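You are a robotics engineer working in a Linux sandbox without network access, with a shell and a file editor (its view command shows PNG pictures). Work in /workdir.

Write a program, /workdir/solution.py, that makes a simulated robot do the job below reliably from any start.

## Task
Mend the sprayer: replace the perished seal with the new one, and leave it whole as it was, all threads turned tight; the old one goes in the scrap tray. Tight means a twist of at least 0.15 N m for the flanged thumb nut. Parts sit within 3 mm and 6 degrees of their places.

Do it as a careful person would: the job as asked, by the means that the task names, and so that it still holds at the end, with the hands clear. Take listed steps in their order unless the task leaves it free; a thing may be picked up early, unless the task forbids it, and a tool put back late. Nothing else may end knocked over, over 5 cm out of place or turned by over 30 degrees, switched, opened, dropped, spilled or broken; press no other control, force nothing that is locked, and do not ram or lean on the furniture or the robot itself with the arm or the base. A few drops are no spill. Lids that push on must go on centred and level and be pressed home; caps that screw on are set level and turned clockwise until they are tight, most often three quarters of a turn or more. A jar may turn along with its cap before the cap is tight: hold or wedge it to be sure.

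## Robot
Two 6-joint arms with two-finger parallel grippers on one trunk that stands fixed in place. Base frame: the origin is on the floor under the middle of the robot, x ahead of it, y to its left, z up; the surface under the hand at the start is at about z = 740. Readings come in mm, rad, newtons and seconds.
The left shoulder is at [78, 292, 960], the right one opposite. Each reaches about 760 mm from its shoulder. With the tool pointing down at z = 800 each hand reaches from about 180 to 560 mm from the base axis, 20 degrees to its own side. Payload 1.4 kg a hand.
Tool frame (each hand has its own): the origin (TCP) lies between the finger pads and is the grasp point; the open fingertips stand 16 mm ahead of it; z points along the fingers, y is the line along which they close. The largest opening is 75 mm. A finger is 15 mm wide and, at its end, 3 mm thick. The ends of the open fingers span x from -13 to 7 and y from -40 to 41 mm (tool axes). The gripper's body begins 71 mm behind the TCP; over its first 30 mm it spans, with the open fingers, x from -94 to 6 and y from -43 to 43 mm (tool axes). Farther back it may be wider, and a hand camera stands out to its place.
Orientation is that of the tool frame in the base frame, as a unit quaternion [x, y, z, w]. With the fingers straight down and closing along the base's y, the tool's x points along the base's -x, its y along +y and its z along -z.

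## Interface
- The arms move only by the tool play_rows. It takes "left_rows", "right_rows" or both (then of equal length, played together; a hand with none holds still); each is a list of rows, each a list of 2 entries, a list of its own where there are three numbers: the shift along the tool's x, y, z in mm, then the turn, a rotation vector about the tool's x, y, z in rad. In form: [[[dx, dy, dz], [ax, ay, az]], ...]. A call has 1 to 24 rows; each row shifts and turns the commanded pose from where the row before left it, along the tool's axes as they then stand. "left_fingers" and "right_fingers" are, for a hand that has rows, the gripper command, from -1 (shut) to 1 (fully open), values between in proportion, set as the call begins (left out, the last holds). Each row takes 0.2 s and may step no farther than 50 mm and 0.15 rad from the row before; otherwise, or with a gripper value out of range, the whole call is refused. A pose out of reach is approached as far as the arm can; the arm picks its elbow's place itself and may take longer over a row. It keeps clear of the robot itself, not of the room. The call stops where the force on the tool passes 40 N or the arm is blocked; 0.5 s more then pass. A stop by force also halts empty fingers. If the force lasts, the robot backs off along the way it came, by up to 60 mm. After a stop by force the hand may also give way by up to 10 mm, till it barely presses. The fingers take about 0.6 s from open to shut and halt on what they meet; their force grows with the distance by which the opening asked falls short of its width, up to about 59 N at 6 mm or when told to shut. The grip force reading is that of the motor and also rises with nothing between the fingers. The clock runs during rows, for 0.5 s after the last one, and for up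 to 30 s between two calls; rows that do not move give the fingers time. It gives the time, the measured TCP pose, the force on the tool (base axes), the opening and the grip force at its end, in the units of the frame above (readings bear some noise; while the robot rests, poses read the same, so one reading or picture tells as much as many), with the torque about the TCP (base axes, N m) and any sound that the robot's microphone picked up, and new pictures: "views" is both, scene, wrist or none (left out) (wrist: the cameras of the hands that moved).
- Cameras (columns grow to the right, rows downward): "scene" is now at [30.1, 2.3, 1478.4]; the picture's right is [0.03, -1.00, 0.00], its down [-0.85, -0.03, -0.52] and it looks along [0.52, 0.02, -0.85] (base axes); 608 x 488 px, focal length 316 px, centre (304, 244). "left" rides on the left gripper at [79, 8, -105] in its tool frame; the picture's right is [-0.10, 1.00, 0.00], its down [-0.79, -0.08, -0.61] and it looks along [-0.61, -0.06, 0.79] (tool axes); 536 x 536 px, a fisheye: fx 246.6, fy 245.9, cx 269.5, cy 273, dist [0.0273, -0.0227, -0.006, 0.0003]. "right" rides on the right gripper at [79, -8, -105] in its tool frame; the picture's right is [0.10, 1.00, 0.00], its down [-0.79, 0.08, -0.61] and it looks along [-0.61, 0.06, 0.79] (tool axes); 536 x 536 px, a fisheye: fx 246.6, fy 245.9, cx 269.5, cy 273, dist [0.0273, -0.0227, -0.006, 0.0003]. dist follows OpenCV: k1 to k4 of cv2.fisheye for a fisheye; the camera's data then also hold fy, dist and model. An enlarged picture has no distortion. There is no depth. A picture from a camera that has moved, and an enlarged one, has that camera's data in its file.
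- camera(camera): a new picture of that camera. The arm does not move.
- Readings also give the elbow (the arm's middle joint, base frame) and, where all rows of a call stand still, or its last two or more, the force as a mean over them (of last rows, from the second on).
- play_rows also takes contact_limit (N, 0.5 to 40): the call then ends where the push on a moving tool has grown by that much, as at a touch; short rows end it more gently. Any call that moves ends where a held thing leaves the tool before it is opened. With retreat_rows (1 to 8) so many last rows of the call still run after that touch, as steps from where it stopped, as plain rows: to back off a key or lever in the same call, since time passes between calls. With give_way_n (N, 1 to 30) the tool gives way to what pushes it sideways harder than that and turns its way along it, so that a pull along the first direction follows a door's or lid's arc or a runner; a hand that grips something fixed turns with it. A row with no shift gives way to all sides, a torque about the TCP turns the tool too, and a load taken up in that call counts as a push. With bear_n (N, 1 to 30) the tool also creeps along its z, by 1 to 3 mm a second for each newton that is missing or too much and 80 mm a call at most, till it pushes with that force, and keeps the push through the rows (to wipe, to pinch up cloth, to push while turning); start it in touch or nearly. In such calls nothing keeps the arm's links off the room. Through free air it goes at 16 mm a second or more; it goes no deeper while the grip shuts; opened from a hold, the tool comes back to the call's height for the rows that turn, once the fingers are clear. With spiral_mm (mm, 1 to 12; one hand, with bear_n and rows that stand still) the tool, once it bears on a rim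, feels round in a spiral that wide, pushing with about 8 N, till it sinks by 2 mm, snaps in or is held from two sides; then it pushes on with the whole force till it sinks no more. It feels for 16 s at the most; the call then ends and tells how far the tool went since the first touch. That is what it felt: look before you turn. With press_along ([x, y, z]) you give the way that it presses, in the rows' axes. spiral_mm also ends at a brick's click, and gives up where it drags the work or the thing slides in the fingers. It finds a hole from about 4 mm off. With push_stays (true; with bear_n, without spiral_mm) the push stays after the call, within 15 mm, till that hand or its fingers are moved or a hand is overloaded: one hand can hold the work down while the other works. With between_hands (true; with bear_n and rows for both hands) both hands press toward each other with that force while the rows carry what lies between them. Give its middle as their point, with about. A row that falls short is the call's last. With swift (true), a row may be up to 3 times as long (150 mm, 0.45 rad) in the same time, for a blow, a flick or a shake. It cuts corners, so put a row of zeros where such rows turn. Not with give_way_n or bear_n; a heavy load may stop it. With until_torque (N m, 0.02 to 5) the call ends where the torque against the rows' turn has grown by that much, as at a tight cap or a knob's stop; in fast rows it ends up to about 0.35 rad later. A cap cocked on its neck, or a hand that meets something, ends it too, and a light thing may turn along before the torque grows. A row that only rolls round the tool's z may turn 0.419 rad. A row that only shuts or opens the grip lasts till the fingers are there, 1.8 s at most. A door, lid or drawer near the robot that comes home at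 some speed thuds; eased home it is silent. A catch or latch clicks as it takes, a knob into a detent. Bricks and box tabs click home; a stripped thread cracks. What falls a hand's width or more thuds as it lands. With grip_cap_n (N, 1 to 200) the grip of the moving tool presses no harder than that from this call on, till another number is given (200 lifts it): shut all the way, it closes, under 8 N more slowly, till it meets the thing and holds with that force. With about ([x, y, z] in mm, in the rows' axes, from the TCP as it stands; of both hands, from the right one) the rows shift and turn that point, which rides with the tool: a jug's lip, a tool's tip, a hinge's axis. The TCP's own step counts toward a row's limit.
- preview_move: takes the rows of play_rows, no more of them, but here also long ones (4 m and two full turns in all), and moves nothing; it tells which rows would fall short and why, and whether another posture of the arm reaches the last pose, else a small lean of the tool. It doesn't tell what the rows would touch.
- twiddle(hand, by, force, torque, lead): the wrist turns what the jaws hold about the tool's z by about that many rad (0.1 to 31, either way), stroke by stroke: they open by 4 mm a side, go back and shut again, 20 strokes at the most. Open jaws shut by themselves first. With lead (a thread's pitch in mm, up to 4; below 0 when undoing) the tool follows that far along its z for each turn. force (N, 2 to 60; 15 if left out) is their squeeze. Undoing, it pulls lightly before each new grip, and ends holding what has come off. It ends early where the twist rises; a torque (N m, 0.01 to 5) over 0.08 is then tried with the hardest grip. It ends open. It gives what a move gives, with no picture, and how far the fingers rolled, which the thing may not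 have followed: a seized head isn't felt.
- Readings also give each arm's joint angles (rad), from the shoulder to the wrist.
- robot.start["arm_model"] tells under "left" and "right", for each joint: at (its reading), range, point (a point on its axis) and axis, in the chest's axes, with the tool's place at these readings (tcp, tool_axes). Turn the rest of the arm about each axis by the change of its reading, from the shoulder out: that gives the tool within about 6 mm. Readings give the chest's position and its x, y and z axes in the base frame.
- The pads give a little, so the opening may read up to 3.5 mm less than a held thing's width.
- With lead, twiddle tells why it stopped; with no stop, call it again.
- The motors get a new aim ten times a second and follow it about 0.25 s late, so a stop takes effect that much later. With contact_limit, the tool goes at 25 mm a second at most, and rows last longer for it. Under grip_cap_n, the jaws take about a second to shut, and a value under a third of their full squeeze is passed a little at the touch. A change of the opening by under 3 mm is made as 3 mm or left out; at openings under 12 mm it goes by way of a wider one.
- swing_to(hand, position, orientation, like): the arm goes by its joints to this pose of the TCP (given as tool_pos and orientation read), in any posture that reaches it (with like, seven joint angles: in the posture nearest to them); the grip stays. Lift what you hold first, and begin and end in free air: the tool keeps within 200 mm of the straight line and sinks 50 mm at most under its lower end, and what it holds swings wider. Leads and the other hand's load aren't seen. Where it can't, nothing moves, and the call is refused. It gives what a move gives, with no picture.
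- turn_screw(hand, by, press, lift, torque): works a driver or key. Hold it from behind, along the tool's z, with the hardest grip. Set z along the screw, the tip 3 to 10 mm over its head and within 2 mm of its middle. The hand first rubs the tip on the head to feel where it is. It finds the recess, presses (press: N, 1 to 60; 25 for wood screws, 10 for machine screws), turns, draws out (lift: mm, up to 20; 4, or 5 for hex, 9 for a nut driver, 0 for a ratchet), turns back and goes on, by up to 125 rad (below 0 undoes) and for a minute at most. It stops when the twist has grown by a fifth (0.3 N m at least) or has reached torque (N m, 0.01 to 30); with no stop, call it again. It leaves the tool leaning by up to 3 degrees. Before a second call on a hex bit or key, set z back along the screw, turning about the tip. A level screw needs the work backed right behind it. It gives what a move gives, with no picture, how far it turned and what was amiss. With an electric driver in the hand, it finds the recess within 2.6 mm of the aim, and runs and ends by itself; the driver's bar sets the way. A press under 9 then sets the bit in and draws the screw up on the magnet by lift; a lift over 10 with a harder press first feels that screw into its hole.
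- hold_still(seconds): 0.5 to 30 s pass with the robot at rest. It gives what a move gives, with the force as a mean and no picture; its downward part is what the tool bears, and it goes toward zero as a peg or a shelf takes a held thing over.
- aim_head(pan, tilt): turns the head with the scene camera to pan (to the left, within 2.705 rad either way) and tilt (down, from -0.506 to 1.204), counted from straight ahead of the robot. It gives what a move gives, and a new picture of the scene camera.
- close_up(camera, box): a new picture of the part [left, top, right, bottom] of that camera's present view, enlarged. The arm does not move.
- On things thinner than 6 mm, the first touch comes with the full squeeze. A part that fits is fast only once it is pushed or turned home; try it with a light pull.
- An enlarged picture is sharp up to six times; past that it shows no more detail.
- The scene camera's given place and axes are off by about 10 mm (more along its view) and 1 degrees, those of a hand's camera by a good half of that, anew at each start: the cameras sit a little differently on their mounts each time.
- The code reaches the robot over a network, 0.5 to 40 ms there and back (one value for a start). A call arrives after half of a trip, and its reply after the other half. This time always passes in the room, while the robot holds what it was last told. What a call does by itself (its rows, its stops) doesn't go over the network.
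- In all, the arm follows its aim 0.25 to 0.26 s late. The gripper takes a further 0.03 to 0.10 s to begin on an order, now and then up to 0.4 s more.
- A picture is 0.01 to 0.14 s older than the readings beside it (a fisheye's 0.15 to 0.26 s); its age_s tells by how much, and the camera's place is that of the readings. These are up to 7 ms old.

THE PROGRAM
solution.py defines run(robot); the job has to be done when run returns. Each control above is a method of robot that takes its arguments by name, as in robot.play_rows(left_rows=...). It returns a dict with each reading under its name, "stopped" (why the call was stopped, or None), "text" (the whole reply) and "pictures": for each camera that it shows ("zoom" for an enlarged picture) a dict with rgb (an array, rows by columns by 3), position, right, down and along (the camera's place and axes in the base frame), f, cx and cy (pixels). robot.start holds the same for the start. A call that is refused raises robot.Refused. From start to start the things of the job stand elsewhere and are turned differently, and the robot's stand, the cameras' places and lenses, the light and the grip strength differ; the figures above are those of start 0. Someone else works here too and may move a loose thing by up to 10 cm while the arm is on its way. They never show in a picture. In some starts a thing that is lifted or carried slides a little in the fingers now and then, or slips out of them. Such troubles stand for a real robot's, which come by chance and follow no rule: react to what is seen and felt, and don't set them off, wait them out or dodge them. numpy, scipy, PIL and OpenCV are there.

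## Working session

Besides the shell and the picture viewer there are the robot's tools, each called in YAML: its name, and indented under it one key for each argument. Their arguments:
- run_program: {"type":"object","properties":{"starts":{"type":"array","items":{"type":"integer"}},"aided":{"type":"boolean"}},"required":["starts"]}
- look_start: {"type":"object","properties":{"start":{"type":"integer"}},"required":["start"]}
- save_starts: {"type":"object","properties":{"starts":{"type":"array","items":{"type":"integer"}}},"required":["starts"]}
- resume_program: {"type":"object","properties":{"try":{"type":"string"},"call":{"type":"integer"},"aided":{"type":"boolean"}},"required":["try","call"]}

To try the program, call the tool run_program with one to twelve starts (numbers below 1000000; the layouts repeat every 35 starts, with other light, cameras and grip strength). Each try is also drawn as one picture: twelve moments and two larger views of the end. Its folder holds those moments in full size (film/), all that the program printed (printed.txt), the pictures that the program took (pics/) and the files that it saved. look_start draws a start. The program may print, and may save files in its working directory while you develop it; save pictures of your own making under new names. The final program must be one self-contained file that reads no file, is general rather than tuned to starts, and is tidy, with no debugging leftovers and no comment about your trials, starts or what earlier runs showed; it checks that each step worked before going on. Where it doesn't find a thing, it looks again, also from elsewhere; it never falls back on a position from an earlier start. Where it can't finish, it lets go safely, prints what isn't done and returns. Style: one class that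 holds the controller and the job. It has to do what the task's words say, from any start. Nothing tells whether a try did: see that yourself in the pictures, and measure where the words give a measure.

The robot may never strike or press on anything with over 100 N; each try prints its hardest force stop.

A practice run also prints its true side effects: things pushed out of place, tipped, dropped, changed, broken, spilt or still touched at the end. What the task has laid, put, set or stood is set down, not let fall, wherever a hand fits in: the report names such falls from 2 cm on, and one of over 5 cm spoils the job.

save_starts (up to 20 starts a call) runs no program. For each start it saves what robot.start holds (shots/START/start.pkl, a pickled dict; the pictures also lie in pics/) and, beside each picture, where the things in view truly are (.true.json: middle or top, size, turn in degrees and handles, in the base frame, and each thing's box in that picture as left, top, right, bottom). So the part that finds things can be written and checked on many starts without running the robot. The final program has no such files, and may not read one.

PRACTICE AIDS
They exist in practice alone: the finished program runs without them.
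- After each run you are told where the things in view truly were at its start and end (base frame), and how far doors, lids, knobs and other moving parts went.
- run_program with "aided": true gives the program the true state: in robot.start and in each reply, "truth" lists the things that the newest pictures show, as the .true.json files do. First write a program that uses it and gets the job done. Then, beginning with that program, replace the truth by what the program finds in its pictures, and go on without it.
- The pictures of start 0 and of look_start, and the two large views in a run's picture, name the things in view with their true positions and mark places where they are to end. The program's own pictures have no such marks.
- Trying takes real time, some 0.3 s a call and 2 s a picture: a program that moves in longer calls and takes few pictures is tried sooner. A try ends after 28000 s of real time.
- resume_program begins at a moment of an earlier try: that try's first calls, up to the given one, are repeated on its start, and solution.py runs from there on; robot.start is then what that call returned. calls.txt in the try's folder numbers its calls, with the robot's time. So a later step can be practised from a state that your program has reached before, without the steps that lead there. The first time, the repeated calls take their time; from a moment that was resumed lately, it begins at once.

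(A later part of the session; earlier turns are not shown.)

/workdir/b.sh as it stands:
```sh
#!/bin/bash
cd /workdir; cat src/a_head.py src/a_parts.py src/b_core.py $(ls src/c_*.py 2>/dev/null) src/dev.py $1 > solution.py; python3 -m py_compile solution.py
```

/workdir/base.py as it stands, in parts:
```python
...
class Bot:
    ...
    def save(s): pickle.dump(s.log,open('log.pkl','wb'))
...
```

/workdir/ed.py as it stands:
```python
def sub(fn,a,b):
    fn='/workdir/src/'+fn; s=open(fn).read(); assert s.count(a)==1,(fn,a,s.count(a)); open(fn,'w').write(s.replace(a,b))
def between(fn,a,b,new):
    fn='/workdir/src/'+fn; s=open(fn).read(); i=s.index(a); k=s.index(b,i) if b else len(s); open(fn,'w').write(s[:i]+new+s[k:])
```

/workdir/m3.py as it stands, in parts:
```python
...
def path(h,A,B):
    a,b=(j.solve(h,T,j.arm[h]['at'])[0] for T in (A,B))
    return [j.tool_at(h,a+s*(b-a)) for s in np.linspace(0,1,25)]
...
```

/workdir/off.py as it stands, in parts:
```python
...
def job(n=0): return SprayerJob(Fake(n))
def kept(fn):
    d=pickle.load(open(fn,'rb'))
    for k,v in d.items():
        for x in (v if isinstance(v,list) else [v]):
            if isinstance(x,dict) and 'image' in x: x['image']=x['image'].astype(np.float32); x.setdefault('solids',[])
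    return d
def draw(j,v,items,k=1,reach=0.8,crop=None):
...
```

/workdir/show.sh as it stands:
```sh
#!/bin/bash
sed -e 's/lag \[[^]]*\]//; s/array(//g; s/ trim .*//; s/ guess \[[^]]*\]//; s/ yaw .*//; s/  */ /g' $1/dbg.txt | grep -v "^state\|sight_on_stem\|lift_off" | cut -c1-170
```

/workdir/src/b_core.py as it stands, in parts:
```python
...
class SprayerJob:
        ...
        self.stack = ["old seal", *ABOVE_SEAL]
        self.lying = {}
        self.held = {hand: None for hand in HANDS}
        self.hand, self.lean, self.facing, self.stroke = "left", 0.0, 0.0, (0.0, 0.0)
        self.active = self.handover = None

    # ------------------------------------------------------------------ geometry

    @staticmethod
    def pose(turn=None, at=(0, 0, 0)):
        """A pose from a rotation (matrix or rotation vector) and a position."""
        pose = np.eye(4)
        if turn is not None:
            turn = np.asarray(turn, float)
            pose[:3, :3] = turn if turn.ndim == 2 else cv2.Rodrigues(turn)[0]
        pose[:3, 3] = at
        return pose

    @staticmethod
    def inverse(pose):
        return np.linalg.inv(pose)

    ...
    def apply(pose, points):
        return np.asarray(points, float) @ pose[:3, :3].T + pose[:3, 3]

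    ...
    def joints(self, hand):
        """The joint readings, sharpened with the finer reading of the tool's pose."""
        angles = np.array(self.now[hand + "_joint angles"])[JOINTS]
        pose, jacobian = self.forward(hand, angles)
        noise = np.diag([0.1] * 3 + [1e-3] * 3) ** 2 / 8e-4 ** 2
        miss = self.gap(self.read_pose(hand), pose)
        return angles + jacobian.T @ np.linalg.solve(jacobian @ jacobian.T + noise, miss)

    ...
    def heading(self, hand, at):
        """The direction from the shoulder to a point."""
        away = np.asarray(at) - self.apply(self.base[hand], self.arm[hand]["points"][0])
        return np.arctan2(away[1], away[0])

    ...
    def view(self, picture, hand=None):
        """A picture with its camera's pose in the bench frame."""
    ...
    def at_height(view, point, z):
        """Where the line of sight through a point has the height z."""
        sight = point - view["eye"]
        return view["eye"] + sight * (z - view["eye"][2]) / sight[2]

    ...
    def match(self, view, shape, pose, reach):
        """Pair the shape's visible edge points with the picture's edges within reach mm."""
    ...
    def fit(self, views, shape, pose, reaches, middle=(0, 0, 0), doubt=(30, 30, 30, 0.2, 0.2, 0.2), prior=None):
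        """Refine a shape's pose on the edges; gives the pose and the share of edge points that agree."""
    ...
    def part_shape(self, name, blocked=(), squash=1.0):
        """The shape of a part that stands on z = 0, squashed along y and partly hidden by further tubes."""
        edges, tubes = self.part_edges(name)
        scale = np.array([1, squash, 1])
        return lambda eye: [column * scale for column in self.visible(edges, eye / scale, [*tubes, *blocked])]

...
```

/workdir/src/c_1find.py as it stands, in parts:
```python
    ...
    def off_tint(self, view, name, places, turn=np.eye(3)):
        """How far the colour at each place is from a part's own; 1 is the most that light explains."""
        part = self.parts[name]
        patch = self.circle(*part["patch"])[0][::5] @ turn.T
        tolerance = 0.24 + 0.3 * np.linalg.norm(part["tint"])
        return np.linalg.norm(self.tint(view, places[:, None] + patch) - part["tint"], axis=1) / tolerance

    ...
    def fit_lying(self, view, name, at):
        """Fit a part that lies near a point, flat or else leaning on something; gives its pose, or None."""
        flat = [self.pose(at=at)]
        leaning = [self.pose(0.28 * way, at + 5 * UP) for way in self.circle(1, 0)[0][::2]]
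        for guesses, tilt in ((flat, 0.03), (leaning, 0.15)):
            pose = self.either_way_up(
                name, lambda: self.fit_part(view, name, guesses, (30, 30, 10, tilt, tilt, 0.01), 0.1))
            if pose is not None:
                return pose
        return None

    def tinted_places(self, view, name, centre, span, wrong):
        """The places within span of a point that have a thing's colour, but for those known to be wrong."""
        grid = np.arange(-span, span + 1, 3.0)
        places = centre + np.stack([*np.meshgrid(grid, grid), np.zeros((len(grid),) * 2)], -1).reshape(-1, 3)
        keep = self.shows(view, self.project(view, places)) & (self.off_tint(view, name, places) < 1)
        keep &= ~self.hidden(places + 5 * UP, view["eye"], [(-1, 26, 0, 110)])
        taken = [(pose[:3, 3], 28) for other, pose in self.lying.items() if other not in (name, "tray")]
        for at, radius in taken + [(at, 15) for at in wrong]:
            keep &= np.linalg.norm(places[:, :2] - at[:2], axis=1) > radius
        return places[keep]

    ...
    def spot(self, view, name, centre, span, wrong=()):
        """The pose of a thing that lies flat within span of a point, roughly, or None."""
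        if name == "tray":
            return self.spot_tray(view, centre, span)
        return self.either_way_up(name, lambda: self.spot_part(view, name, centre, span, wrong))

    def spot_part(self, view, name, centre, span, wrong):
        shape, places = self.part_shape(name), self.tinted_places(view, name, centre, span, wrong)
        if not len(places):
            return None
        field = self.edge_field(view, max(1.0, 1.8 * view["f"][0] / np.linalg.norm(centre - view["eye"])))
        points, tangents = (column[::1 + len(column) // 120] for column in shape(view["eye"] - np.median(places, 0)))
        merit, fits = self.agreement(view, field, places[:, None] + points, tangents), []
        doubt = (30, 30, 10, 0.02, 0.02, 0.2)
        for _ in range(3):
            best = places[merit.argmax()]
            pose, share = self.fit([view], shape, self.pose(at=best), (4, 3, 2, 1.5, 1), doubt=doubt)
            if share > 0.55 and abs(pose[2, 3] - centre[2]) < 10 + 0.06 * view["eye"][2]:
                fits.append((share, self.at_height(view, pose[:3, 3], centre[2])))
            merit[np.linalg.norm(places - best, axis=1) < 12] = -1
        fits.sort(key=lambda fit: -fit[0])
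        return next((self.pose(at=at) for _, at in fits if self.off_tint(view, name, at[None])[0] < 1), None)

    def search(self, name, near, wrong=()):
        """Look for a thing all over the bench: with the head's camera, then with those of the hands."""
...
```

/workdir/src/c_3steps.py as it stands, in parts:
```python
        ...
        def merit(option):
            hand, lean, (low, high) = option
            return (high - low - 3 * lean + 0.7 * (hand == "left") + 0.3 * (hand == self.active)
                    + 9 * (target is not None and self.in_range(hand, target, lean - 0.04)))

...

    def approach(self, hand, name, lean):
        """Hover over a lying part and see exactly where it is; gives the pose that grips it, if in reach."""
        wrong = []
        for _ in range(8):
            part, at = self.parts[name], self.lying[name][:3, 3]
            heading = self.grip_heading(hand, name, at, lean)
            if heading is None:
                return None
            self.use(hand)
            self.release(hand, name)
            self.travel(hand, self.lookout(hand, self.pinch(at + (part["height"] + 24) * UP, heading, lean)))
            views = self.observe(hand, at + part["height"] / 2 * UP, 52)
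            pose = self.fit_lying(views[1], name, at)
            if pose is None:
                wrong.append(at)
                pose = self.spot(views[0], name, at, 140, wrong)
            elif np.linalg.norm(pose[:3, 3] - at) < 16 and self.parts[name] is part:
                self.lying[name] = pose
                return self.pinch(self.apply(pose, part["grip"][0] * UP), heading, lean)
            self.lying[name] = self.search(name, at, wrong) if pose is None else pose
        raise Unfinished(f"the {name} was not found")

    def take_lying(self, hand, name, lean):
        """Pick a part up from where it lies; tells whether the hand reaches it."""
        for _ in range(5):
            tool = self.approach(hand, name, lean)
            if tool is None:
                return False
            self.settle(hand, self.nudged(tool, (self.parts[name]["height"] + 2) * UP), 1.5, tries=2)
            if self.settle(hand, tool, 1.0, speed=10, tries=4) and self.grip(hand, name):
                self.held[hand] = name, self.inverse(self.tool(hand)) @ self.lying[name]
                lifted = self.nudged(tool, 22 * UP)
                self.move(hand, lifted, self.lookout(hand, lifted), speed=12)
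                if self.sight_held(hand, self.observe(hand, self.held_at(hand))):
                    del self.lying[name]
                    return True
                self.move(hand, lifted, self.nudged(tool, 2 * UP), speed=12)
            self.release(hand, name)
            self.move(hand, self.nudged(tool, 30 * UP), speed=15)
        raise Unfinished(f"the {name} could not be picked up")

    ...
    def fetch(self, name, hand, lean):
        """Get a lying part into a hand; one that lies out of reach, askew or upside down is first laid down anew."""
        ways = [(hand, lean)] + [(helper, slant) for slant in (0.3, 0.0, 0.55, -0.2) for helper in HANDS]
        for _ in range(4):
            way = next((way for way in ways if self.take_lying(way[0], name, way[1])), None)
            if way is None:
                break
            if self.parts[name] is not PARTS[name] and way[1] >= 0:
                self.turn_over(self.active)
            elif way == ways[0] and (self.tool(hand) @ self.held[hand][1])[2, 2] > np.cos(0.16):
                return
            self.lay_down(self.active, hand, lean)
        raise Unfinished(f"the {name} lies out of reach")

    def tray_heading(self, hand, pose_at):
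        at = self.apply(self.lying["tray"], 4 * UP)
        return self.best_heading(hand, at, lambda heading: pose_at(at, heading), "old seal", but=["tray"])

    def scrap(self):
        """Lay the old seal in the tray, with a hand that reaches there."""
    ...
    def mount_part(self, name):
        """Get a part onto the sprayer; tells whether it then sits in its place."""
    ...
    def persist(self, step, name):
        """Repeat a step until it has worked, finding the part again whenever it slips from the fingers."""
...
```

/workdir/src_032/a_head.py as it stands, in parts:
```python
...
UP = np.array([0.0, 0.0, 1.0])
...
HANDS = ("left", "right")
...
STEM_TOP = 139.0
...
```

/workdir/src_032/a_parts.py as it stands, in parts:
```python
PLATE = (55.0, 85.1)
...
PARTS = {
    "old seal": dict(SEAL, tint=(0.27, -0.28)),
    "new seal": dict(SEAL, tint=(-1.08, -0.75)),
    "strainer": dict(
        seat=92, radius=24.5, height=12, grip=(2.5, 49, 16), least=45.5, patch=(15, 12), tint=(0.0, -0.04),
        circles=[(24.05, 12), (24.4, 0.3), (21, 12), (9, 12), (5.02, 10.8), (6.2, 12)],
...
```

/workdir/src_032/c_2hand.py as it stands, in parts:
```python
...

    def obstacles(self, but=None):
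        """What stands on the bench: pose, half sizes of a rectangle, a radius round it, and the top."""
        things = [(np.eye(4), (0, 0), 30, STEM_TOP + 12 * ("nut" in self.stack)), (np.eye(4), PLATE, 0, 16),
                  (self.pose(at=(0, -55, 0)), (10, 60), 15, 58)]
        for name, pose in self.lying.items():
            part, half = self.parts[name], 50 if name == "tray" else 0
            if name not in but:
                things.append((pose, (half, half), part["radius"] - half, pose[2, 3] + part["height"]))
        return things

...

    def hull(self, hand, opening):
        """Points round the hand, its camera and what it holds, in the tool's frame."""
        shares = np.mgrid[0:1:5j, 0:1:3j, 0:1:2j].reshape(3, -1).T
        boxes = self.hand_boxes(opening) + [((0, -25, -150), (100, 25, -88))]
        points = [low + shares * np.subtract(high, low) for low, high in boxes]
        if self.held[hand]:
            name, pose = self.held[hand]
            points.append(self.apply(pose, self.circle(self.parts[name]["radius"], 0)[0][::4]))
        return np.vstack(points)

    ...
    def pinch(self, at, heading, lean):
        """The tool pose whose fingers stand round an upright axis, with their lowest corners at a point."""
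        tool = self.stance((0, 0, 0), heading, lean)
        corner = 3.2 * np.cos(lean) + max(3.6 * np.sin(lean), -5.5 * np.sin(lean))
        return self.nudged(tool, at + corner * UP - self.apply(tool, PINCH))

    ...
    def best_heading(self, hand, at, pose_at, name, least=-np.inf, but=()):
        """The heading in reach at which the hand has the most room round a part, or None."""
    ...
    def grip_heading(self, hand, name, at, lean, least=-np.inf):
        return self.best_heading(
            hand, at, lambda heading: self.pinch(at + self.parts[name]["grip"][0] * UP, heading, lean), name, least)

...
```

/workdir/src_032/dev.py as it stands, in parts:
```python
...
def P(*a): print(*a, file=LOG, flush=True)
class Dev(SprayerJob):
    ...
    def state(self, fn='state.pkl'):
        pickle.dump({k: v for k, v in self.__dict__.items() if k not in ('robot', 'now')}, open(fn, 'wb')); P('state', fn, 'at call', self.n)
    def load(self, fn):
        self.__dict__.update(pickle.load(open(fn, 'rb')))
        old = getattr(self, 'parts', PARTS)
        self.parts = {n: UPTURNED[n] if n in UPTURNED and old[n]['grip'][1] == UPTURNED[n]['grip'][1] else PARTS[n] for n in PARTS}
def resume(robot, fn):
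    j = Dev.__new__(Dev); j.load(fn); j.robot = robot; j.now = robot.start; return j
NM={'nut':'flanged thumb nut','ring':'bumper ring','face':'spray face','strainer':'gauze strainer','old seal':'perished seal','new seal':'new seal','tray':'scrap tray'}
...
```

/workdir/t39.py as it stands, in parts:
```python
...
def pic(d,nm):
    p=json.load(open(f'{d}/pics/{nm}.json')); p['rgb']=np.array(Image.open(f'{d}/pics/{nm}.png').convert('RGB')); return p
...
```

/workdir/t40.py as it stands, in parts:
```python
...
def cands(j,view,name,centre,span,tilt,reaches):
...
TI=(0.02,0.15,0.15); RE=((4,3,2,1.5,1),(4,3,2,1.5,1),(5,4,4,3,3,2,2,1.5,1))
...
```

```bash
cd /workdir && cat > t41.py <<'E'
from t40 import *
out=[]
for d in sorted(glob.glob('runs/03[24]_*')):
    j=Dev.__new__(Dev); j.load(sorted(glob.glob(d+'/st*_remove.pkl'))[0]); j.lying={}
    ks=sorted(glob.glob(d+'/k/*.pkl')); seen=set()
    for f in sorted(glob.glob(d+'/pics/*_zoom.json')):
        p=json.load(open(f))
        if p['position'][2]<1400: continue
        nm=os.path.basename(f)[:-5]; n=int(nm.split('_')[0]); 
        if n<8: continue
        v=j.view(pic(d,nm)); c=j.at_height(v,v['eye']+v['pose'][:3,:3]@np.r_[(np.array([304,244])-v['centre'])/v['f'],1],4)
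        key=(n>30,)+tuple(np.round(c[:2]/40))
        if key in seen: continue
        seen.add(key)
        if n<30: names=['new seal']; T=None
        elif '034' in d:
            T=pickle.load(open([k for k in ks if int(os.path.basename(k)[:4])<=n][-1],'rb'))['truth']; names=('face','strainer','ring','nut','old seal')
        else: continue
        for name in names:
            for at,r in cands(j,v,name,c,90,TI,RE):
                e=-1
                if T:
                    s=np.array(T['spray valve stand']['centre'])+[0,21,0]; tp=np.array(T[NM[name]]['centre'])-[s[0],s[1],740]; e=np.linalg.norm(at[:2]-tp[:2]) if tp[2]<35 else 999
                if max(x[0] for x in r)>.55 or 0<e<9: print(d[5:],nm,name,int(e),at,np.array(r).ravel())
E
time python3 t41.py
```

```text
032_start105 009_zoom new seal -1 [-29.3  171.58   4.  ] [0.13 0.09 0.13 1.57 0.97 0.57]
032_start105 010_zoom new seal -1 [-35.27 171.33   4.  ] [ 0.28  0.1   0.36  6.71  0.65 12.87]
032_start105 011_zoom new seal -1 [-29.54 181.44   4.  ] [0.96 0.55 0.96 0.9  0.97 0.84]
032_start105 011_zoom new seal -1 [-29.54 169.44   4.  ] [0.16 0.07 0.14 4.35 0.97 0.89]
032_start106 009_zoom new seal -1 [-28.29 238.22   4.  ] [0.15 0.02 0.15 0.62 0.98 1.87]
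032_start106 010_zoom new seal -1 [-38.55 235.24   4.  ] [0.97 0.88 0.97 1.91 0.97 1.93]
032_start107 009_zoom new seal -1 [  3.93 196.41   4.  ] [0.96 0.42 0.96 0.75 0.96 0.72]
032_start107 009_zoom new seal -1 [ -8.07 193.41   4.  ] [ 0.4   0.71  0.39  4.41  0.65 11.09]
032_start108 009_zoom new seal -1 [ 39.1  168.55   4.  ] [0.96 0.36 0.96 0.6  0.97 0.6 ]
032_start109 009_zoom new seal -1 [ 41.34 286.05   4.  ] [0.95 0.62 0.94 0.96 0.95 0.98]
032_start110 009_zoom new seal -1 [-27.73 261.54   4.  ] [0.97 0.52 0.97 0.97 0.97 0.98]
032_start111 009_zoom new seal -1 [ 17.17 226.95   4.  ] [0.96 1.41 0.95 2.25 0.95 2.24]
032_start112 009_zoom new seal -1 [-15.16 251.61   4.  ] [0.89 0.21 0.89 0.54 0.9  0.51]
032_start112 009_zoom new seal -1 [-18.16 239.61   4.  ] [ 0.12  0.05  0.1   2.29  0.64 11.14]
032_start113 009_zoom new seal -1 [ 31.92 250.92   4.  ] [0.97 1.36 0.95 2.54 0.95 2.54]
032_start114 009_zoom new seal -1 [-45.64 217.51   4.  ] [0.97 0.44 0.99 0.82 0.98 0.84]
032_start115 009_zoom new seal -1 [ 35.12 241.81   4.  ] [0.95 1.09 0.96 1.82 0.96 1.83]
032_start116 010_zoom new seal -1 [ 43.44 211.34   4.  ] [0.94 0.49 0.94 0.76 0.94 0.84]
034_start117 009_zoom new seal -1 [ -9.75 251.71   4.  ] [0.96 0.57 0.95 0.92 0.97 0.93]
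034_start117 009_zoom new seal -1 [-18.75 242.71   4.  ] [ 0.26  0.13  0.22  0.77  0.69 12.69]
034_start118 009_zoom new seal -1 [ 31.6  262.67   4.  ] [0.89 0.09 0.89 0.13 0.89 0.16]
034_start119 009_zoom new seal -1 [ -2.38 212.31   4.  ] [0.94 1.03 0.92 1.85 0.91 1.8 ]
034_start120 009_zoom new seal -1 [ -4.37 195.77   4.  ] [0.97 0.52 0.96 0.85 0.96 0.83]
034_start121 009_zoom new seal -1 [-27.03 248.05   4.  ] [0.3  0.12 0.96 0.98 0.97 0.87]
034_start121 009_zoom new seal -1 [-27.03 260.05   4.  ] [ 0.14  0.03  0.13  1.72  0.57 11.98]
034_start122 009_zoom new seal -1 [-29.4 236.    4. ] [0.93 0.65 0.93 1.13 0.93 1.18]
034_start123 009_zoom new seal -1 [-57.08 219.67   4.  ] [0.96 0.71 0.96 1.21 0.95 1.19]
034_start124 009_zoom new seal -1 [ -4.09 243.34   4.  ] [0.99 0.44 0.99 0.78 0.99 0.83]
034_start124 463_zoom face 1 [ 41.63 111.76   4.  ] [ 0.5   0.09  0.93 18.39  0.93 18.39]
034_start124 463_zoom old seal 412 [ 47.63 111.76   4.  ] [0.54 0.34 0.57 5.11 0.55 3.75]
034_start124 464_zoom strainer 999 [  4.9 -33.5   4. ] [0.56 0.12 0.56 1.   0.54 2.32]
034_start124 478_zoom face 213 [-138.27   -6.86    4.  ] [0.54 0.93 0.56 1.55 0.5  6.84]
034_start124 478_zoom ring 2 [-135.27   -6.86    4.  ] [0.97 0.56 0.97 0.86 0.97 0.86]
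034_start124 478_zoom ring 9 [-141.27   -9.86    4.  ] [0.58 0.5  0.43 6.41 0.97 0.85]
034_start124 478_zoom ring 9 [-141.27   -9.86    4.  ] [0.58 0.5  0.43 6.41 0.97 0.85]
034_start124 478_zoom nut 3 [ -96.27 -114.86    4.  ] [0.91 0.39 0.9  0.56 0.91 0.54]
034_start124 478_zoom nut 8 [ -84.27 -114.86    4.  ] [0.31 0.16 0.3  4.12 0.33 3.68]
034_start124 479_zoom ring 1 [-134.46   -6.28    4.  ] [0.97 0.67 0.97 0.97 0.97 0.95]
034_start124 479_zoom ring 8 [-140.46   -9.28    4.  ] [0.55 0.66 0.56 1.6  0.97 1.  ]
034_start124 479_zoom ring 8 [-140.46   -9.28    4.  ] [0.55 0.66 0.56 1.6  0.97 1.  ]
034_start124 480_zoom face 215 [-139.68   -7.17    4.  ] [0.51 0.8  0.56 5.79 0.55 6.07]
034_start124 480_zoom ring 1 [-133.68   -7.17    4.  ] [0.98 0.65 0.98 0.99 0.99 0.97]
034_start124 480_zoom ring 7 [-139.68  -10.17    4.  ] [0.58 0.35 0.56 1.76 0.98 0.97]
034_start124 480_zoom ring 7 [-139.68  -10.17    4.  ] [0.58 0.35 0.56 1.76 0.98 0.97]
034_start124 480_zoom nut 1 [ -94.68 -115.17    4.  ] [0.92 0.16 0.92 0.21 0.92 0.23]
034_start124 481_zoom ring 2 [-135.72   -5.71    4.  ] [0.96 0.65 0.97 0.97 0.97 0.97]
034_start124 481_zoom ring 9 [-141.72   -8.71    4.  ] [0.56 0.56 0.39 8.09 0.97 0.98]
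034_start124 481_zoom ring 9 [-141.72   -8.71    4.  ] [0.56 0.56 0.39 8.09 0.97 0.98]
034_start124 482_zoom old seal 2 [  -4.53 -299.02    4.  ] [0.97 0.65 0.96 1.24 0.96 1.3 ]
034_start124 483_zoom old seal 3 [  -8.52 -299.55    4.  ] [0.95 0.51 0.94 1.08 0.94 1.06]
034_start125 009_zoom new seal -1 [-66.49 247.45   4.  ] [0.95 1.03 0.95 1.59 0.95 1.66]
034_start126 009_zoom new seal -1 [-42.24 257.09   4.  ] [0.96 0.43 0.96 0.64 0.96 0.61]
034_start145 009_zoom new seal -1 [-23.37 263.23   4.  ] [0.96 0.46 0.94 0.83 0.95 0.76]
034_start148 010_zoom new seal -1 [ 30.99 243.69   4.  ] [0.97 0.51 0.97 0.89 0.97 0.94]
real	0m23.206s
user	0m22.446s
sys	0m0.843s
```

```bash
cd /workdir && python3 - <<'E'
from ed import *
sub('c_1find.py','''        doubt = (30, 30, 10, 0.02, 0.02, 0.2)
        for _ in range(3):
            best = places[merit.argmax()]
            pose, share = self.fit([view], shape, self.pose(at=best), (4, 3, 2, 1.5, 1), doubt=doubt)
            if share > 0.55 and''','''        middle, doubt = self.parts[name]["height"] / 2 * UP, (30, 30, 10, 0.15, 0.15, 0.2)
        for _ in range(3):
            best = places[merit.argmax()]
            pose, share = self.fit([view], shape, self.pose(at=best), (5, 4, 4, 3, 3, 2, 2, 1.5, 1), middle, doubt)
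            if share > 0.68 and''')
sub('c_1find.py','a thing that lies flat within span','a thing that lies within span')
between('c_2hand.py','    def obstacles(self','    def hull(self','''    def obstacles(self):
        """What stands on the bench: pose, half sizes of a rectangle, a radius round it, and the top."""
        things = {"valve": (np.eye(4), (0, 0), 30, STEM_TOP + 12 * ("nut" in self.stack)),
                  "plate": (np.eye(4), PLATE, 0, 16),
                  "handle": (self.pose(at=(0, -55, 0)), (10, 60), 15, 58)}
        for name, pose in self.lying.items():
            part, half = self.parts[name], 50 if name == "tray" else 0
            things[name] = pose, (half, half), part["radius"] - half, pose[2, 3] + part["height"]
        return things

    def clearance(self, points, but=()):
        """How near the points come to anything on the bench but the things named."""
        least = np.inf
        for name, (pose, half, radius, top) in self.obstacles().items():
            if name not in but:
                local = self.apply(self.inverse(pose), points)[:, :2]
                beside = np.linalg.norm(np.maximum(np.abs(local) - half, 0), axis=1) - radius
                least = min(least, np.maximum(beside, points[:, 2] - top).min())
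        return least

''')
sub('c_2hand.py','''        return self.best_heading(
            hand, at, lambda heading: self.pinch(at + self.parts[name]["grip"][0] * UP, heading, lean), name, least)
''','''        """The best heading to grip a part that lies at a place, with at least this much room, or None."""
        tips, under = at + self.parts[name]["grip"][0] * UP, ["plate"] if (np.abs(at[:2]) < PLATE).all() else []
        return self.best_heading(hand, at, lambda heading: self.pinch(tips, heading, lean), name, least, under)
''')
sub('c_3steps.py','def approach(self, hand, name, lean):','def approach(self, hand, name, lean, room):')
sub('c_3steps.py','heading = self.grip_heading(hand, name, at, lean)\n','heading = self.grip_heading(hand, name, at, lean, room)\n')
sub('c_3steps.py','''    def take_lying(self, hand, name, lean):
        """Pick a part up from where it lies; tells whether the hand reaches it."""
        for _ in range(5):
            tool = self.approach(hand, name, lean)
''','''    def take_lying(self, hand, name, lean, room):
        """Pick a part up from where it lies; tells whether the hand reaches it with this much room."""
        for _ in range(4):
            tool = self.approach(hand, name, lean, room)
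''')
sub('c_3steps.py','''            way = next((way for way in ways if self.take_lying(way[0], name, way[1])), None)
''','''            way = next((way for room in (-1, -8, -20) for way in ways
                        if self.take_lying(way[0], name, way[1], room)), None)
''')
E
cat > t42.py <<'E'
from off import *
j=Dev.__new__(Dev); j.load('runs/034_start119/st0459_drop.pkl'); j.held['left']=None
for name,at in (('ring',(-8,54,15)),('ring',(-8,54,4)),('nut',(-45,0,12)),('nut',(45,0,12)),('face',(-40,-60,12)),('strainer',(0,50,12)),('strainer',(-82,0,0)),('strainer',(82,0,0)),('strainer',(-40,-112,0))):
  at=np.array(at,float); r=[]
  for hand in HANDS:
    for lean in (.18,.3,0,.55,-.2):
        own=j.heading(hand,at); hull=j.hull(hand,PARTS[name]['grip'][1]+17)
        r.append(round(max(j.clearance(j.apply(j.pinch(at+PARTS[name]['grip'][0]*UP,own+t,lean),hull),list(j.lying)+['plate']*bool((np.abs(at[:2])<PLATE).all())) for t in np.arange(-1.5,1.6,.15) if abs(own+t)<2.2)))
  print(name,at,r)
E
python3 t42.py
```

```text
ring [-8. 54. 15.] [-11, -10, -9, 2, -9, -15, -21, -9, -19, -4]
ring [-8. 54.  4.] [-11, -10, -9, -8, -10, -15, -21, -9, -21, -9]
nut [-45.   0.  12.] [-17, -18, -16, -8, -11, -17, -18, -16, -10, -9]
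nut [45.  0. 12.] [-16, -16, -16, -18, -7, -16, -16, -16, -18, -7]
face [-40. -60.  12.] [-15, -15, -15, -13, -15, -15, -15, -15, -13, -15]
strainer [ 0. 50. 12.] [-13, -12, -14, -1, -12, -18, -18, -13, -19, -7]
strainer [-82.   0.   0.] [-6, -7, 0, 5, 0, -8, -8, 0, 7, 0]
strainer [82.  0.  0.] [0, -6, 0, -7, 0, 0, -3, 0, -8, 0]
strainer [ -40. -112.    0.] [-13, -10, -9, -2, -4, -12, -9, -15, -1, -15]
```

```bash
cd /workdir && cat > e23.py <<'E'
def run(robot):
    j=resume(robot,'/workdir/runs/034_start119/st0459_drop.pkl'); j.n+=3; j.aim[j.active]=j.joints(j.active); first=[1]
    def step(name):
        if first: first.pop(); raise Dropped
        return j.mount_part(name)
    try:
        j.persist(step,j.held[j.active][0])
    except Exception:
        P(traceback.format_exc())
    j.state()
E
./b.sh e23.py
```

```text
(no output)
```

resume_program:
  try: "034_start119"
  call: 462
  aided: true

```text
start 119: the program ran to its end; ended at 834 s after 233 calls; force stops 0; side effects: none; picture: runs/035_start119/film.png
truly, at the start (base frame, mm): new seal middle [362.0, 316.0, 753.0], turned -51.0 degrees; gauze strainer middle [365.0, 111.0, 838.0], turned -90.0 degrees; spray face middle [365.0, 111.0, 854.0], turned -90.0 degrees; bumper ring middle [365.0, 111.0, 859.0], turned -90.0 degrees; flanged thumb nut middle [365.0, 111.0, 874.0], turned -90.0 degrees; perished seal middle [365.0, 111.0, 827.0], turned -90.0 degrees; scrap tray top [370.0, -119.0, 744.0], turned 98.0 degrees; scrap tray middle [370.0, -119.0, 755.0], turned -82.0 degrees; spray valve stand middle [365.0, 90.0, 809.0], turned -90.0 degrees; green water glass middle [402.0, -584.0, 784.0], turned 90.0 degrees; yellow spares board middle [364.0, 380.0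, 744.0], turned -93.0 degrees; red coffee beaker middle [500.0, -584.0, 782.0], turned 90.0 degrees; amber water glass middle [598.0, -584.0, 781.0], turned 90.0 degrees; red coffee beaker middle [402.0, -664.0, 782.0], turned 90.0 degrees; white drip tray middle [500.0, -664.0, 746.0], turned -90.0 degrees; leaflet middle [659.0, 42.0, 873.0], turned -81.0 degrees
truly, at the end (base frame, mm): new seal middle [365.0, 111.0, 827.0], turned -77.0 degrees; gauze strainer middle [366.0, 111.0, 838.0], turned -89.0 degrees; spray face middle [365.0, 110.0, 854.0], turned -77.0 degrees; bumper ring middle [357.0, 165.0, 760.0], turned -113.0 degrees; flanged thumb nut middle [264.0, 13.0, 750.0], turned 165.0 degrees; perished seal middle [372.0, -120.0, 749.0], turned -111.0 degrees; scrap tray top [371.0, -119.0, 744.0], turned 98.0 degrees; yellow spares board middle [364.0, 380.0, 744.0], turned -93.0 degrees; scrap tray middle [371.0, -119.0, 755.0], turned -82.0 degrees; wash jet middle [452.0, 600.0, 763.0], turned 90.0 degrees; green water glass middle [402.0, -584.0, 784.0], turned 90.0 degrees; wash jet middle [514.0, 600.0, 763.0], turned 90.0 degrees; drive jet middle [452.0, 660.0, 763.0], turned 90.0 degrees; spray valve stand middle [365.0, 90.0, 809.0], turned -90.0 degrees; red coffee beaker middle [500.0, -584.0, 782.0], turned 90.0 degrees; drive jet middle [514.0, 660.0, 763.0], turned 90.0 degrees
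```

```bash
cd /workdir && ./show.sh runs/035_start119 | head -70
```

```text
[463 t591.5] LOCATE ring l [ -3.14 3.64 180.75] F [-1.7, 0.6, 0.3] T [0.0, -0.01, 0.02] w 74.9 0.1
 true [-8.0, 54.0, 15.0] tilt 0
 [467] fit ring q0.34 None true [-8.0, 54.0, 15.0] tilt 0
 [467] stand l True n1 q0.78 [ 0.98 1.13 0.76 -0.01 0.01 0.04]
[468-468 t592.7] spot . ring [-0.78, 2.82, 4.0] . -> None
[472-472 t599.2] spot . ring [60.0, 80.0, 4.0] . . -> [-3.2, 58.3, 4.0]
[468-472 t599.2] search ring [-0.78, 2.82, 4.0] -> [-3.2, 58.3, 4.0]
 located False [-3.24 58.31 4. ] true [-8.0, 54.0, 15.0] tilt 0
choose left 0.18 [-2.15 1.05] -0.55 stem [381.83 115.75 740. ]
[472-472 t599.2] take_lying left ring 0.18 . -> False
[472-472 t599.2] take_lying left ring 0.3 . -> False
[472-472 t599.2] take_lying right ring 0.3 . -> False
[472-472 t599.2] take_lying left ring 0.0 . -> False
[472-472 t599.2] take_lying right ring 0.0 . -> False
[472-472 t599.2] take_lying left ring 0.55 . -> False
[472-472 t599.2] take_lying right ring 0.55 . -> False
[472-472 t599.2] take_lying left ring -0.2 . -> False
[472-472 t599.2] take_lying right ring -0.2 . -> False
[472-472 t599.2] take_lying left ring 0.18 . -> False
[472-472 t599.2] take_lying left ring 0.3 . -> False
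[472-472 t599.2] take_lying right ring 0.3 . -> False
 [477] fit ring q0.41 None true [-8.0, 54.0, 15.0] tilt 0
 [477] fit ring q0.57 None true [-8.0, 54.0, 15.0] tilt 0
[477-477 t604.7] spot . ring [-3.24, 58.31, 4.0] . . -> None
[481-481 t612.4] spot . ring [60.0, -80.0, 4.0] . . -> None
[484-484 t616.5] spot . ring [60.0, 80.0, 4.0] . . -> None
[487-487 t618.9] spot . ring [-100.0, 80.0, 4.0] . . -> None
[490-490 t620.7] spot . ring [-128.16, 80.0, 4.0] . . -> None
[493-493 t623.9] spot . ring [60.0, -80.0, 4.0] . . -> None
[496-496 t626.5] spot . ring [-100.0, -80.0, 4.0] . . -> None
[499-499 t628.6] spot . ring [-128.16, -80.0, 4.0] . . -> None
[502-502 t633.0] spot . ring [60.0, 240.0, 4.0] . . -> None
[505-505 t635.4] spot . ring [-100.0, 240.0, 4.0] . . -> None
[508-508 t637.0] spot . ring [-128.16, 240.0, 4.0] . . -> None
[513-515 t645.3] find_fingers right -> True
 [517] stand r True n13 q0.83 [11.22 8.11 -1.98 1.85 -0.64 -2.79]
 [521] stand r True n13 q0.80 [-2.23 -0.07 -0.09 -0.13 0.4 -0.04]
 [525] stand r True n1 q0.77 [-0.59 0.32 -1.17 -0.22 0.04 0.08]
[510-525 t661.7] calibrate right -> None
[528-528 t665.4] spot . ring [60.0, -240.0, 4.0] . . -> None
[531-531 t667.8] spot . ring [-100.0, -240.0, 4.0] . . -> None
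[534-534 t669.6] spot . ring [-128.16, -240.0, 4.0] . . -> None
[539-539 t676.4] spot . ring [60.0, 400.0, 4.0] . . -> None
[542-542 t679.0] spot . ring [-100.0, 400.0, 4.0] . . -> None
[545-545 t680.8] spot . ring [-128.16, 400.0, 4.0] . . -> None
[550-550 t687.0] spot . ring [60.0, -400.0, 4.0] . . -> None
[553-553 t689.4] spot . ring [-100.0, -400.0, 4.0] . . -> None
[555-555 t690.8] spot . ring [-128.16, -400.0, 4.0] . . -> None
choose left 0.18 [-2.15 1.05] -0.55 stem [381.83 115.75 740. ]
[557-557 t693.6] take_lying left ring 0.18 . -> False
[557-557 t693.6] take_lying left ring 0.3 . -> False
[557-557 t693.6] take_lying right ring 0.3 . -> False
[557-557 t693.6] take_lying left ring 0.0 . -> False
[557-557 t693.6] take_lying right ring 0.0 . -> False
[557-557 t693.6] take_lying left ring 0.55 . -> False
[557-557 t693.6] take_lying right ring 0.55 . -> False
[557-557 t693.6] take_lying left ring -0.2 . -> False
[557-557 t693.6] take_lying right ring -0.2 . -> False
[557-557 t693.6] take_lying left ring 0.18 . -> False
[557-557 t693.6] take_lying left ring 0.3 . -> False
[557-557 t693.6] take_lying right ring 0.3 . -> False
 [562] fit ring q0.40 None true [-8.0, 54.0, 15.0] tilt 0
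 [562] fit ring q0.56 None true [-8.0, 54.0, 15.0] tilt 0
[562-562 t698.7] spot . ring [-3.24, 58.31, 4.0] . . -> None
[566-566 t706.1] spot . ring [60.0, -80.0, 4.0] . . -> None
[569-569 t710.2] spot . ring [60.0, 80.0, 4.0] . . -> None
[572-572 t712.6] spot . ring [-100.0, 80.0, 4.0] . . -> None
[575-575 t714.4] spot . ring [-128.16, 80.0, 4.0] . . -> None
[578-578 t717.6] spot . ring [60.0, -80.0, 4.0] . . -> None
[581-581 t720.3] spot . ring [-100.0, -80.0, 4.0] . . -> None
```

```bash
cd /workdir && cat > t43.py <<'E'
from t40 import *
j=job(); ims=[]
for f in ['runs/035_start119/k/0467_obs.pkl','runs/035_start119/k/0477_obs.pkl','runs/035_start119/k/0521_obs.pkl']:
    d=kept(f); v=d['views'][0]; sh=j.part_shape('ring')
    for z in (4,15):
        print(f,z,[(a,np.round(r[0],2)) for a,r in cands(j,v,'ring',np.array([0,50,z*1.]),140,TI[2:],RE[2:])])
    T,s=j.fit([v],sh,j.pose(at=(-8,54,15)),RE[2],5*UP,(30,30,10,.15,.15,.2)); print(T[:3,3],s,j.off_tint(v,'ring',T[None,:3,3]),d['tool'][:3,3])
    ims.append(draw(j,v,[(sh,T)],1,1))
Image.fromarray(np.hstack(ims)).save('/tmp/a.png')
E
python3 t43.py
```

```text
runs/035_start119/k/0467_obs.pkl 4 [(array([-8., 54.,  4.]), array([0.67, 3.21])), (array([-8., 45.,  4.]), array([0.  , 2.84])), (array([-8., 45.,  4.]), array([0.  , 2.84]))]
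runs/035_start119/k/0467_obs.pkl 15 [(array([-11.,  54.,  15.]), array([0.66, 2.89])), (array([-11.,  45.,  15.]), array([0.  , 3.62])), (array([-11.,  45.,  15.]), array([0.  , 3.62]))]
[-8.8  52.77 12.84] 0.658703071672355 [0.16] [  1.43   1.97 164.62]
runs/035_start119/k/0477_obs.pkl 4 [(array([-5., 57.,  4.]), array([0.71, 0.7 ])), (array([-11.,  51.,   4.]), array([0.2 , 2.18])), (array([-11.,  51.,   4.]), array([0.2 , 2.18]))]
runs/035_start119/k/0477_obs.pkl 15 [(array([-8., 54., 15.]), array([0.72, 0.67])), (array([ -5., -87.,  15.]), array([0.32, 3.3 ])), (array([ -8., -90.,  15.]), array([0.27, 2.02]))]
[-8.6  54.51 13.87] 0.71875 [0.07] [-0.24 59.38 61.76]
runs/035_start119/k/0521_obs.pkl 4 [(array([-2., 63.,  4.]), array([0.62, 1.52])), (array([  4., -60.,   4.]), array([0.3 , 5.42])), (array([  4., -72.,   4.]), array([0.26, 4.21]))]
runs/035_start119/k/0521_obs.pkl 15 [(array([-5., 54., 15.]), array([0.61, 1.25])), (array([  1., -66.,  15.]), array([0.  , 2.97])), (array([ 22., -66.,  15.]), array([0., 3.]))]
[-11.35  51.05  20.24] 0.4517241379310345 [1.35] [-38.03 -46.55 220.71]
```

View /tmp/a.png

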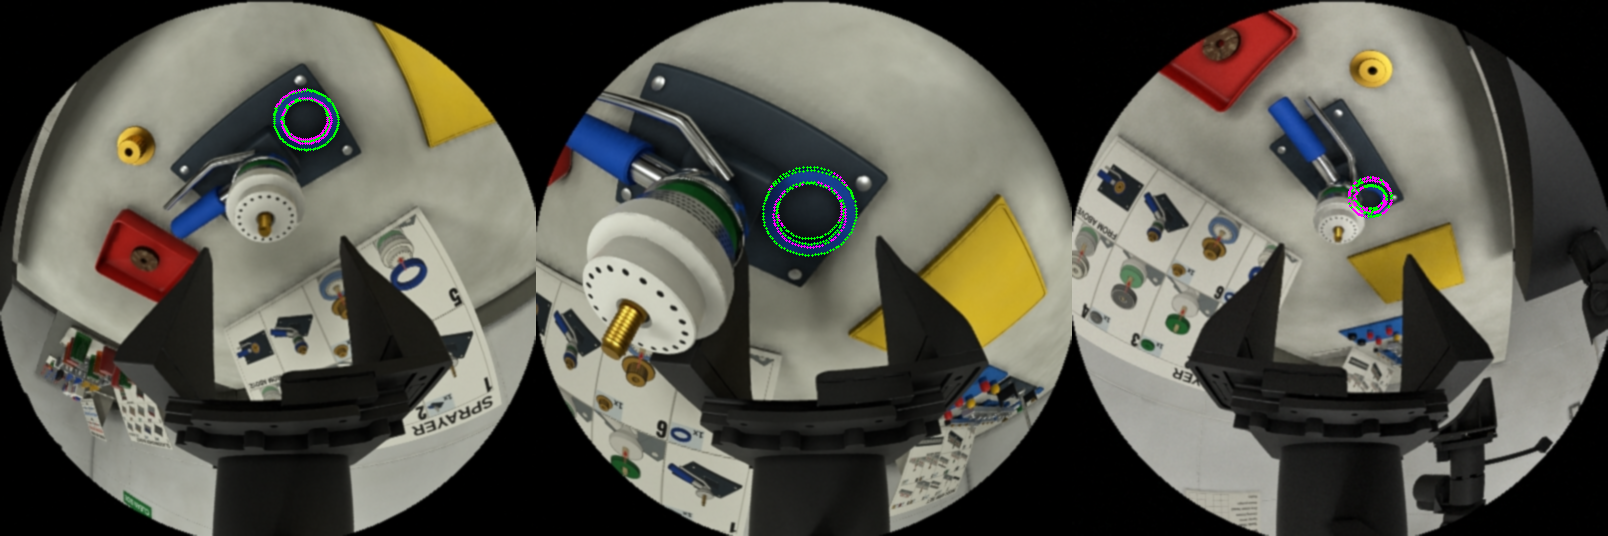

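```bash
cd /workdir && python3 - <<'E'
from ed import *
sub('c_1find.py','''            if share > 0.68 and abs(pose[2, 3] - centre[2]) < 10 + 0.06 * view["eye"][2]:
                fits.append((share, self.at_height(view, pose[:3, 3], centre[2])))
''','''            z = 14 if self.on_plate(best) else 4
            if share > 0.62 and abs(pose[2, 3] - z) < 10 + 0.06 * view["eye"][2]:
                fits.append((share, self.at_height(view, pose[:3, 3], z)))
''')
sub('c_1find.py','''        flat = [self.pose(at=at)]
''','''        flat = [self.pose(at=at), self.pose(at=at + 10 * UP)]
''')
sub('c_1find.py','''    def tinted_places(self''','''    @staticmethod
    def on_plate(at):
        return bool((np.abs(at[:2]) < PLATE).all())

    def tinted_places(self''')
sub('c_2hand.py','["plate"] if (np.abs(at[:2]) < PLATE).all() else []','["plate"] * self.on_plate(at)')
E
./b.sh e23.py
```

```text
(no output)
```

resume_program:
  try: "034_start119"
  call: 462
  aided: true

```text
start 119: the program ran to its end; ended at 686 s after 132 calls; force stops 0; side effects: none; picture: runs/036_start119/film.png
truly, at the start (base frame, mm): new seal middle [362.0, 316.0, 753.0], turned -51.0 degrees; gauze strainer middle [365.0, 111.0, 838.0], turned -90.0 degrees; spray face middle [365.0, 111.0, 854.0], turned -90.0 degrees; bumper ring middle [365.0, 111.0, 859.0], turned -90.0 degrees; flanged thumb nut middle [365.0, 111.0, 874.0], turned -90.0 degrees; perished seal middle [365.0, 111.0, 827.0], turned -90.0 degrees; scrap tray top [370.0, -119.0, 744.0], turned 98.0 degrees; scrap tray middle [370.0, -119.0, 755.0], turned -82.0 degrees; spray valve stand middle [365.0, 90.0, 809.0], turned -90.0 degrees; green water glass middle [402.0, -584.0, 784.0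], turned 90.0 degrees; yellow spares board middle [364.0, 380.0, 744.0], turned -93.0 degrees; red coffee beaker middle [500.0, -584.0, 782.0], turned 90.0 degrees; amber water glass middle [598.0, -584.0, 781.0], turned 90.0 degrees; red coffee beaker middle [402.0, -664.0, 782.0], turned 90.0 degrees; white drip tray middle [500.0, -664.0, 746.0], turned -90.0 degrees; leaflet middle [659.0, 42.0, 873.0], turned -81.0 degrees
truly, at the end (base frame, mm): new seal middle [365.0, 111.0, 827.0], turned -78.0 degrees; gauze strainer middle [366.0, 111.0, 838.0], turned -89.0 degrees; spray face middle [365.0, 112.0, 854.0], turned -79.0 degrees; bumper ring middle [365.0, 112.0, 859.0], turned -66.0 degrees; flanged thumb nut middle [264.0, 13.0, 750.0], turned 165.0 degrees; perished seal middle [372.0, -120.0, 749.0], turned -111.0 degrees; scrap tray top [371.0, -119.0, 744.0], turned 98.0 degrees; spray valve stand middle [365.0, 90.0, 809.0], turned -90.0 degrees; scrap tray middle [371.0, -119.0, 755.0], turned -82.0 degrees; green water glass middle [402.0, -584.0, 784.0], turned 90.0 degrees; leaflet middle [659.0, 42.0, 873.0], turned -81.0 degrees; yellow spares board middle [364.0, 380.0, 744.0], turned -93.0 degrees; red coffee beaker middle [402.0, -664.0, 782.0], turned 90.0 degrees; red coffee beaker middle [500.0, -584.0, 782.0], turned 90.0 degrees; amber water glass middle [598.0, -584.0, 781.0], turned 90.0 degrees; white drip tray middle [500.0, -664.0, 746.0], turned -90.0 degrees
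```

```bash
cd /workdir && ./show.sh runs/036_start119 | head -70
```

```text
[463 t591.3] LOCATE ring l [ -3.14 3.64 180.75] F [-1.7, 0.6, 0.3] T [0.0, -0.01, 0.02] w 74.9 0.1
 true [-8.0, 54.0, 15.0] tilt 0
 [467] fit ring q0.37 None true [-8.0, 54.0, 15.0] tilt 0
 [467] stand l True n1 q0.78 [ 0.81 1.12 0.6 -0.02 0.01 0.05]
[468-468 t592.4] spot . ring [-0.78, 2.82, 4.0] . -> [-7.9, 54.0, 14.0]
 located False [-7.87 53.98 14. ] true [-8.0, 54.0, 15.0] tilt 0
choose left 0.18 [-2.15 1.05] -0.55 stem [381.83 115.75 740. ]
[468-468 t592.4] take_lying left ring 0.18 . -> False
[468-468 t592.4] take_lying left ring 0.3 . -> False
[468-468 t592.4] take_lying right ring 0.3 . -> False
[468-468 t592.4] take_lying left ring 0.0 . -> False
[468-468 t592.4] take_lying right ring 0.0 . -> False
 [473] fit ring q0.96 ([-8.55, 52.77, 15.17]), [-0.01, 0.51])) true [-8.0, 54.0, 15.0] tilt 0
[479 t608.4] fingers 0 25 l [-11.87 58.84 32.8 ] F [-1.8, 1.4, 3.0] T [-0.15, -0.33, -0.17] w 30.8 22.9
 [482] fit ring q0.80 ([-6.91, 53.68, 37.94]), [-0.15, -0.25])) true [-6.0, 54.0, 37.0] tilt 0
[468-482 t610.1] take_lying left ring 0.55 . -> True
[526-531 t626.5] lower left . . -> -0.2
[524-533 t629.3] set_down left [0.0, 230.0, 8.0] 0.11 -> True
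 [535] fit ring q0.97 ([ 0.81, 230.54, 7.39]), [ 0.06, -0.04])) true [-2.0, 230.0, 8.0] tilt 0
 [540] fit ring q0.99 ([ -0.25, 230.53, 7. ]), [ 0.29, -0.21])) true [-2.0, 230.0, 8.0] tilt 0
[543 t639.4] fingers 0 25 l [ -1.7 231.26 25.91] F [-0.4, 0.2, 0.5] T [0.01, 0.03, 0.0] w 30.1 22.5
 [546] fit ring q0.93 ([ -0.46, 230.26, 29.02]), [0.74, 0.08])) true [-2.0, 230.0, 29.0] tilt 0
[535-546 t641.2] take_lying left ring 0.18 . -> True
[468-546 t641.2] fetch ring left 0.18 -> None
 [550] fit ring q0.90 ([ -0.53, 0.95, 160.03]), [ 0.06, -0.54])) true [1.0, 2.0, 159.0] tilt 0
 [550] stand l True n1 q0.82 [ 0.9 0.58 -0.42 0.02 0.01 -0.01]
 [555] fit ring q0.92 ([ -0.92, 0.73, 129.25]), [ 2.6 , -0.45])) true [0.0, 1.0, 128.0] tilt 2
 [555] stand l True n1 q0.82 [-0.13 0.02 0.05 0.05 0.02 0.01]
 [567] fit ring q0.92 ([ 0.42, -0.19, 129.59]), [0.02, 0.07])) true [0.0, -1.0, 129.0] tilt 1
 [567] stand l True n1 q0.80 [-0.76 -0.79 -0.38 0.01 0.02 -0.02]
 [584] fit ring q0.91 ([ -0.08, 1.31, 128.18]), [ 0.18, -0.17])) true [0.0, 1.0, 128.0] tilt 1
 [584] stand l True n1 q0.83 [ 0.29 -0.47 0.43 -0.02 -0. -0.01]
[546-587 t681.3] thread_on -> True
[587-590 t683.9] lower left . -> 0.8
[546-590 t683.9] put_on ring -> None
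 [594] fit ring q0.97 ([ 1.01, 0.91, 113.63]), [ 0.14, -0.22])) true [0.0, 1.0, 114.0] tilt 0
 [594] stand l True n1 q0.78 [-1.25 -0.9 0.54 0.01 -0.03 -0.04]
[590-594 t686.3] seated ring -> True
[468-594 t686.3] mount_part ring -> True
```

```bash
cd /workdir && cat > t44.py <<'E'
import re,glob,numpy as np
np.set_printoptions(precision=2,suppress=True,linewidth=200)
num=lambda s:[float(x) for x in re.findall(r'-?\d+\.?\d*',s)]
R={}
for d in sorted(glob.glob('runs/02[57]_*')+glob.glob('runs/034_*')):
    L=open(d+'/dbg.txt',errors='ignore').read().split('\n'); fac=0; cur=[]
    for i,l in enumerate(L):
        if l.startswith('choose'): fac=float(re.search(r'\] (-?[\d.]+) stem',l)[1]); lean=l.split()[2]; cur=[]
        m=re.match(r'\s+\[(\d+)\] fit ([a-z ]+) q[\d.]+ \(array\((.*?)\), array\((.*?)\)\).*true \[(.*?)\]',l)
        if m and f'[{m[1]}] stand' in L[i+1] and 'True' in L[i+1]:
            p=np.array(num(m[3]))+num(L[i+1].split('[')[2])[:3]; t=np.array(num(m[5]))
            if p[2]>(126 if m[2]=='ring' else 140) and np.abs(p-t).max()<6:
                c,s=np.cos(fac),np.sin(fac); Q=np.array([[c,s,0],[-s,c,0],[0,0,1]]); cur.append((m[2],Q@(p-t),Q@t))
        m=re.match(r'\[(\d+)-(\d+) .*thread_on -> (.)',l)
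        if m and cur:
            e=np.mean([c[1] for c in cur],0); R.setdefault(cur[-1][0],[]).append(np.r_[int(m[2])-int(m[1]),e])
            if cur[-1][0]=='nut' or int(m[2])-int(m[1])>35: print(d[5:],cur[-1][0],int(m[2])-int(m[1]),m[3],'lean',lean,'err',e)
for k,v in R.items(): v=np.array(v); print(k,len(v),v.mean(0),v.std(0))
E
python3 t44.py
```

```text
025_start45 nut 13 T lean 0.27 err [ 1.64 -0.41 -0.55]
025_start47 nut 37 T lean 0.18 err [ 1.36 -1.71  0.  ]
025_start49 nut 12 T lean 0.18 err [ 0.45 -1.33 -0.36]
025_start51 nut 36 T lean 0.18 err [ 2.82 -1.34 -2.06]
025_start54 nut 45 T lean 0.18 err [ 3.11 -0.92 -1.95]
025_start67 nut 32 T lean 0.18 err [ 3.2  -0.63 -1.96]
025_start69 nut 15 T lean 0.18 err [ 1.57 -0.3  -0.51]
027_start36 nut 16 T lean 0.18 err [ 2.76 -0.92 -1.07]
027_start39 nut 100 F lean 0.18 err [ 3.96 -0.58 -2.43]
027_start39 nut 29 T lean 0.18 err [ 3.73 -0.29 -2.18]
027_start42 nut 42 T lean 0.27 err [ 3.6  0.2 -1.4]
027_start48 ring 85 T lean 0.36 err [-1.35 -0.32  0.95]
027_start48 nut 13 T lean 0.36 err [ 1.16  0.52 -1.91]
027_start58 nut 27 T lean 0.27 err [ 2.92 -1.05 -0.83]
027_start70 nut 14 T lean 0.18 err [ 0.35 -0.5   0.15]
027_start75 nut 45 T lean 0.27 err [ 3.58 -0.6  -1.78]
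027_start77 nut 41 T lean 0.27 err [ 3.67 -0.78  0.73]
027_start80 nut 42 T lean 0.36 err [ 1.14 -0.67 -1.12]
027_start84 nut 18 T lean 0.18 err [ 1.6  0.6 -0.1]
027_start93 nut 38 T lean 0.27 err [ 2.26 -1.16 -1.5 ]
034_start117 nut 19 T lean 0.18 err [-1.08 -1.59 -0.62]
034_start118 ring 56 T lean 0.45 err [-0.22 -0.02  0.7 ]
034_start118 nut 13 T lean 0.36 err [ 1.88 -1.73 -1.62]
034_start120 nut 17 T lean 0.18 err [ 1.03 -0.76 -0.64]
034_start121 nut 19 T lean 0.18 err [ 0.36 -0.91 -0.07]
034_start124 nut 19 T lean 0.18 err [ 2.11 -0.21 -0.81]
034_start125 nut 10 T lean 0.18 err [-0.64 -0.56 -0.47]
034_start145 nut 16 T lean 0.27 err [ 1.44  0.23 -2.18]
034_start148 nut 29 T lean 0.18 err [ 2.28 -0.89 -0.44]
new seal 28 [16.64  1.54  0.06 -0.22] [2.64 0.8  0.26 0.66]
strainer 29 [16.21  1.42  0.08 -0.26] [4.92 0.62 0.33 0.3 ]
face 28 [15.43  0.85 -0.11 -0.28] [3.43 0.72 0.49 0.22]
ring 26 [23.    0.3  -0.25  0.2 ] [14.89  0.85  0.32  0.48]
nut 27 [28.04  1.94 -0.68 -1.03] [18.22  1.32  0.6   0.83]
```

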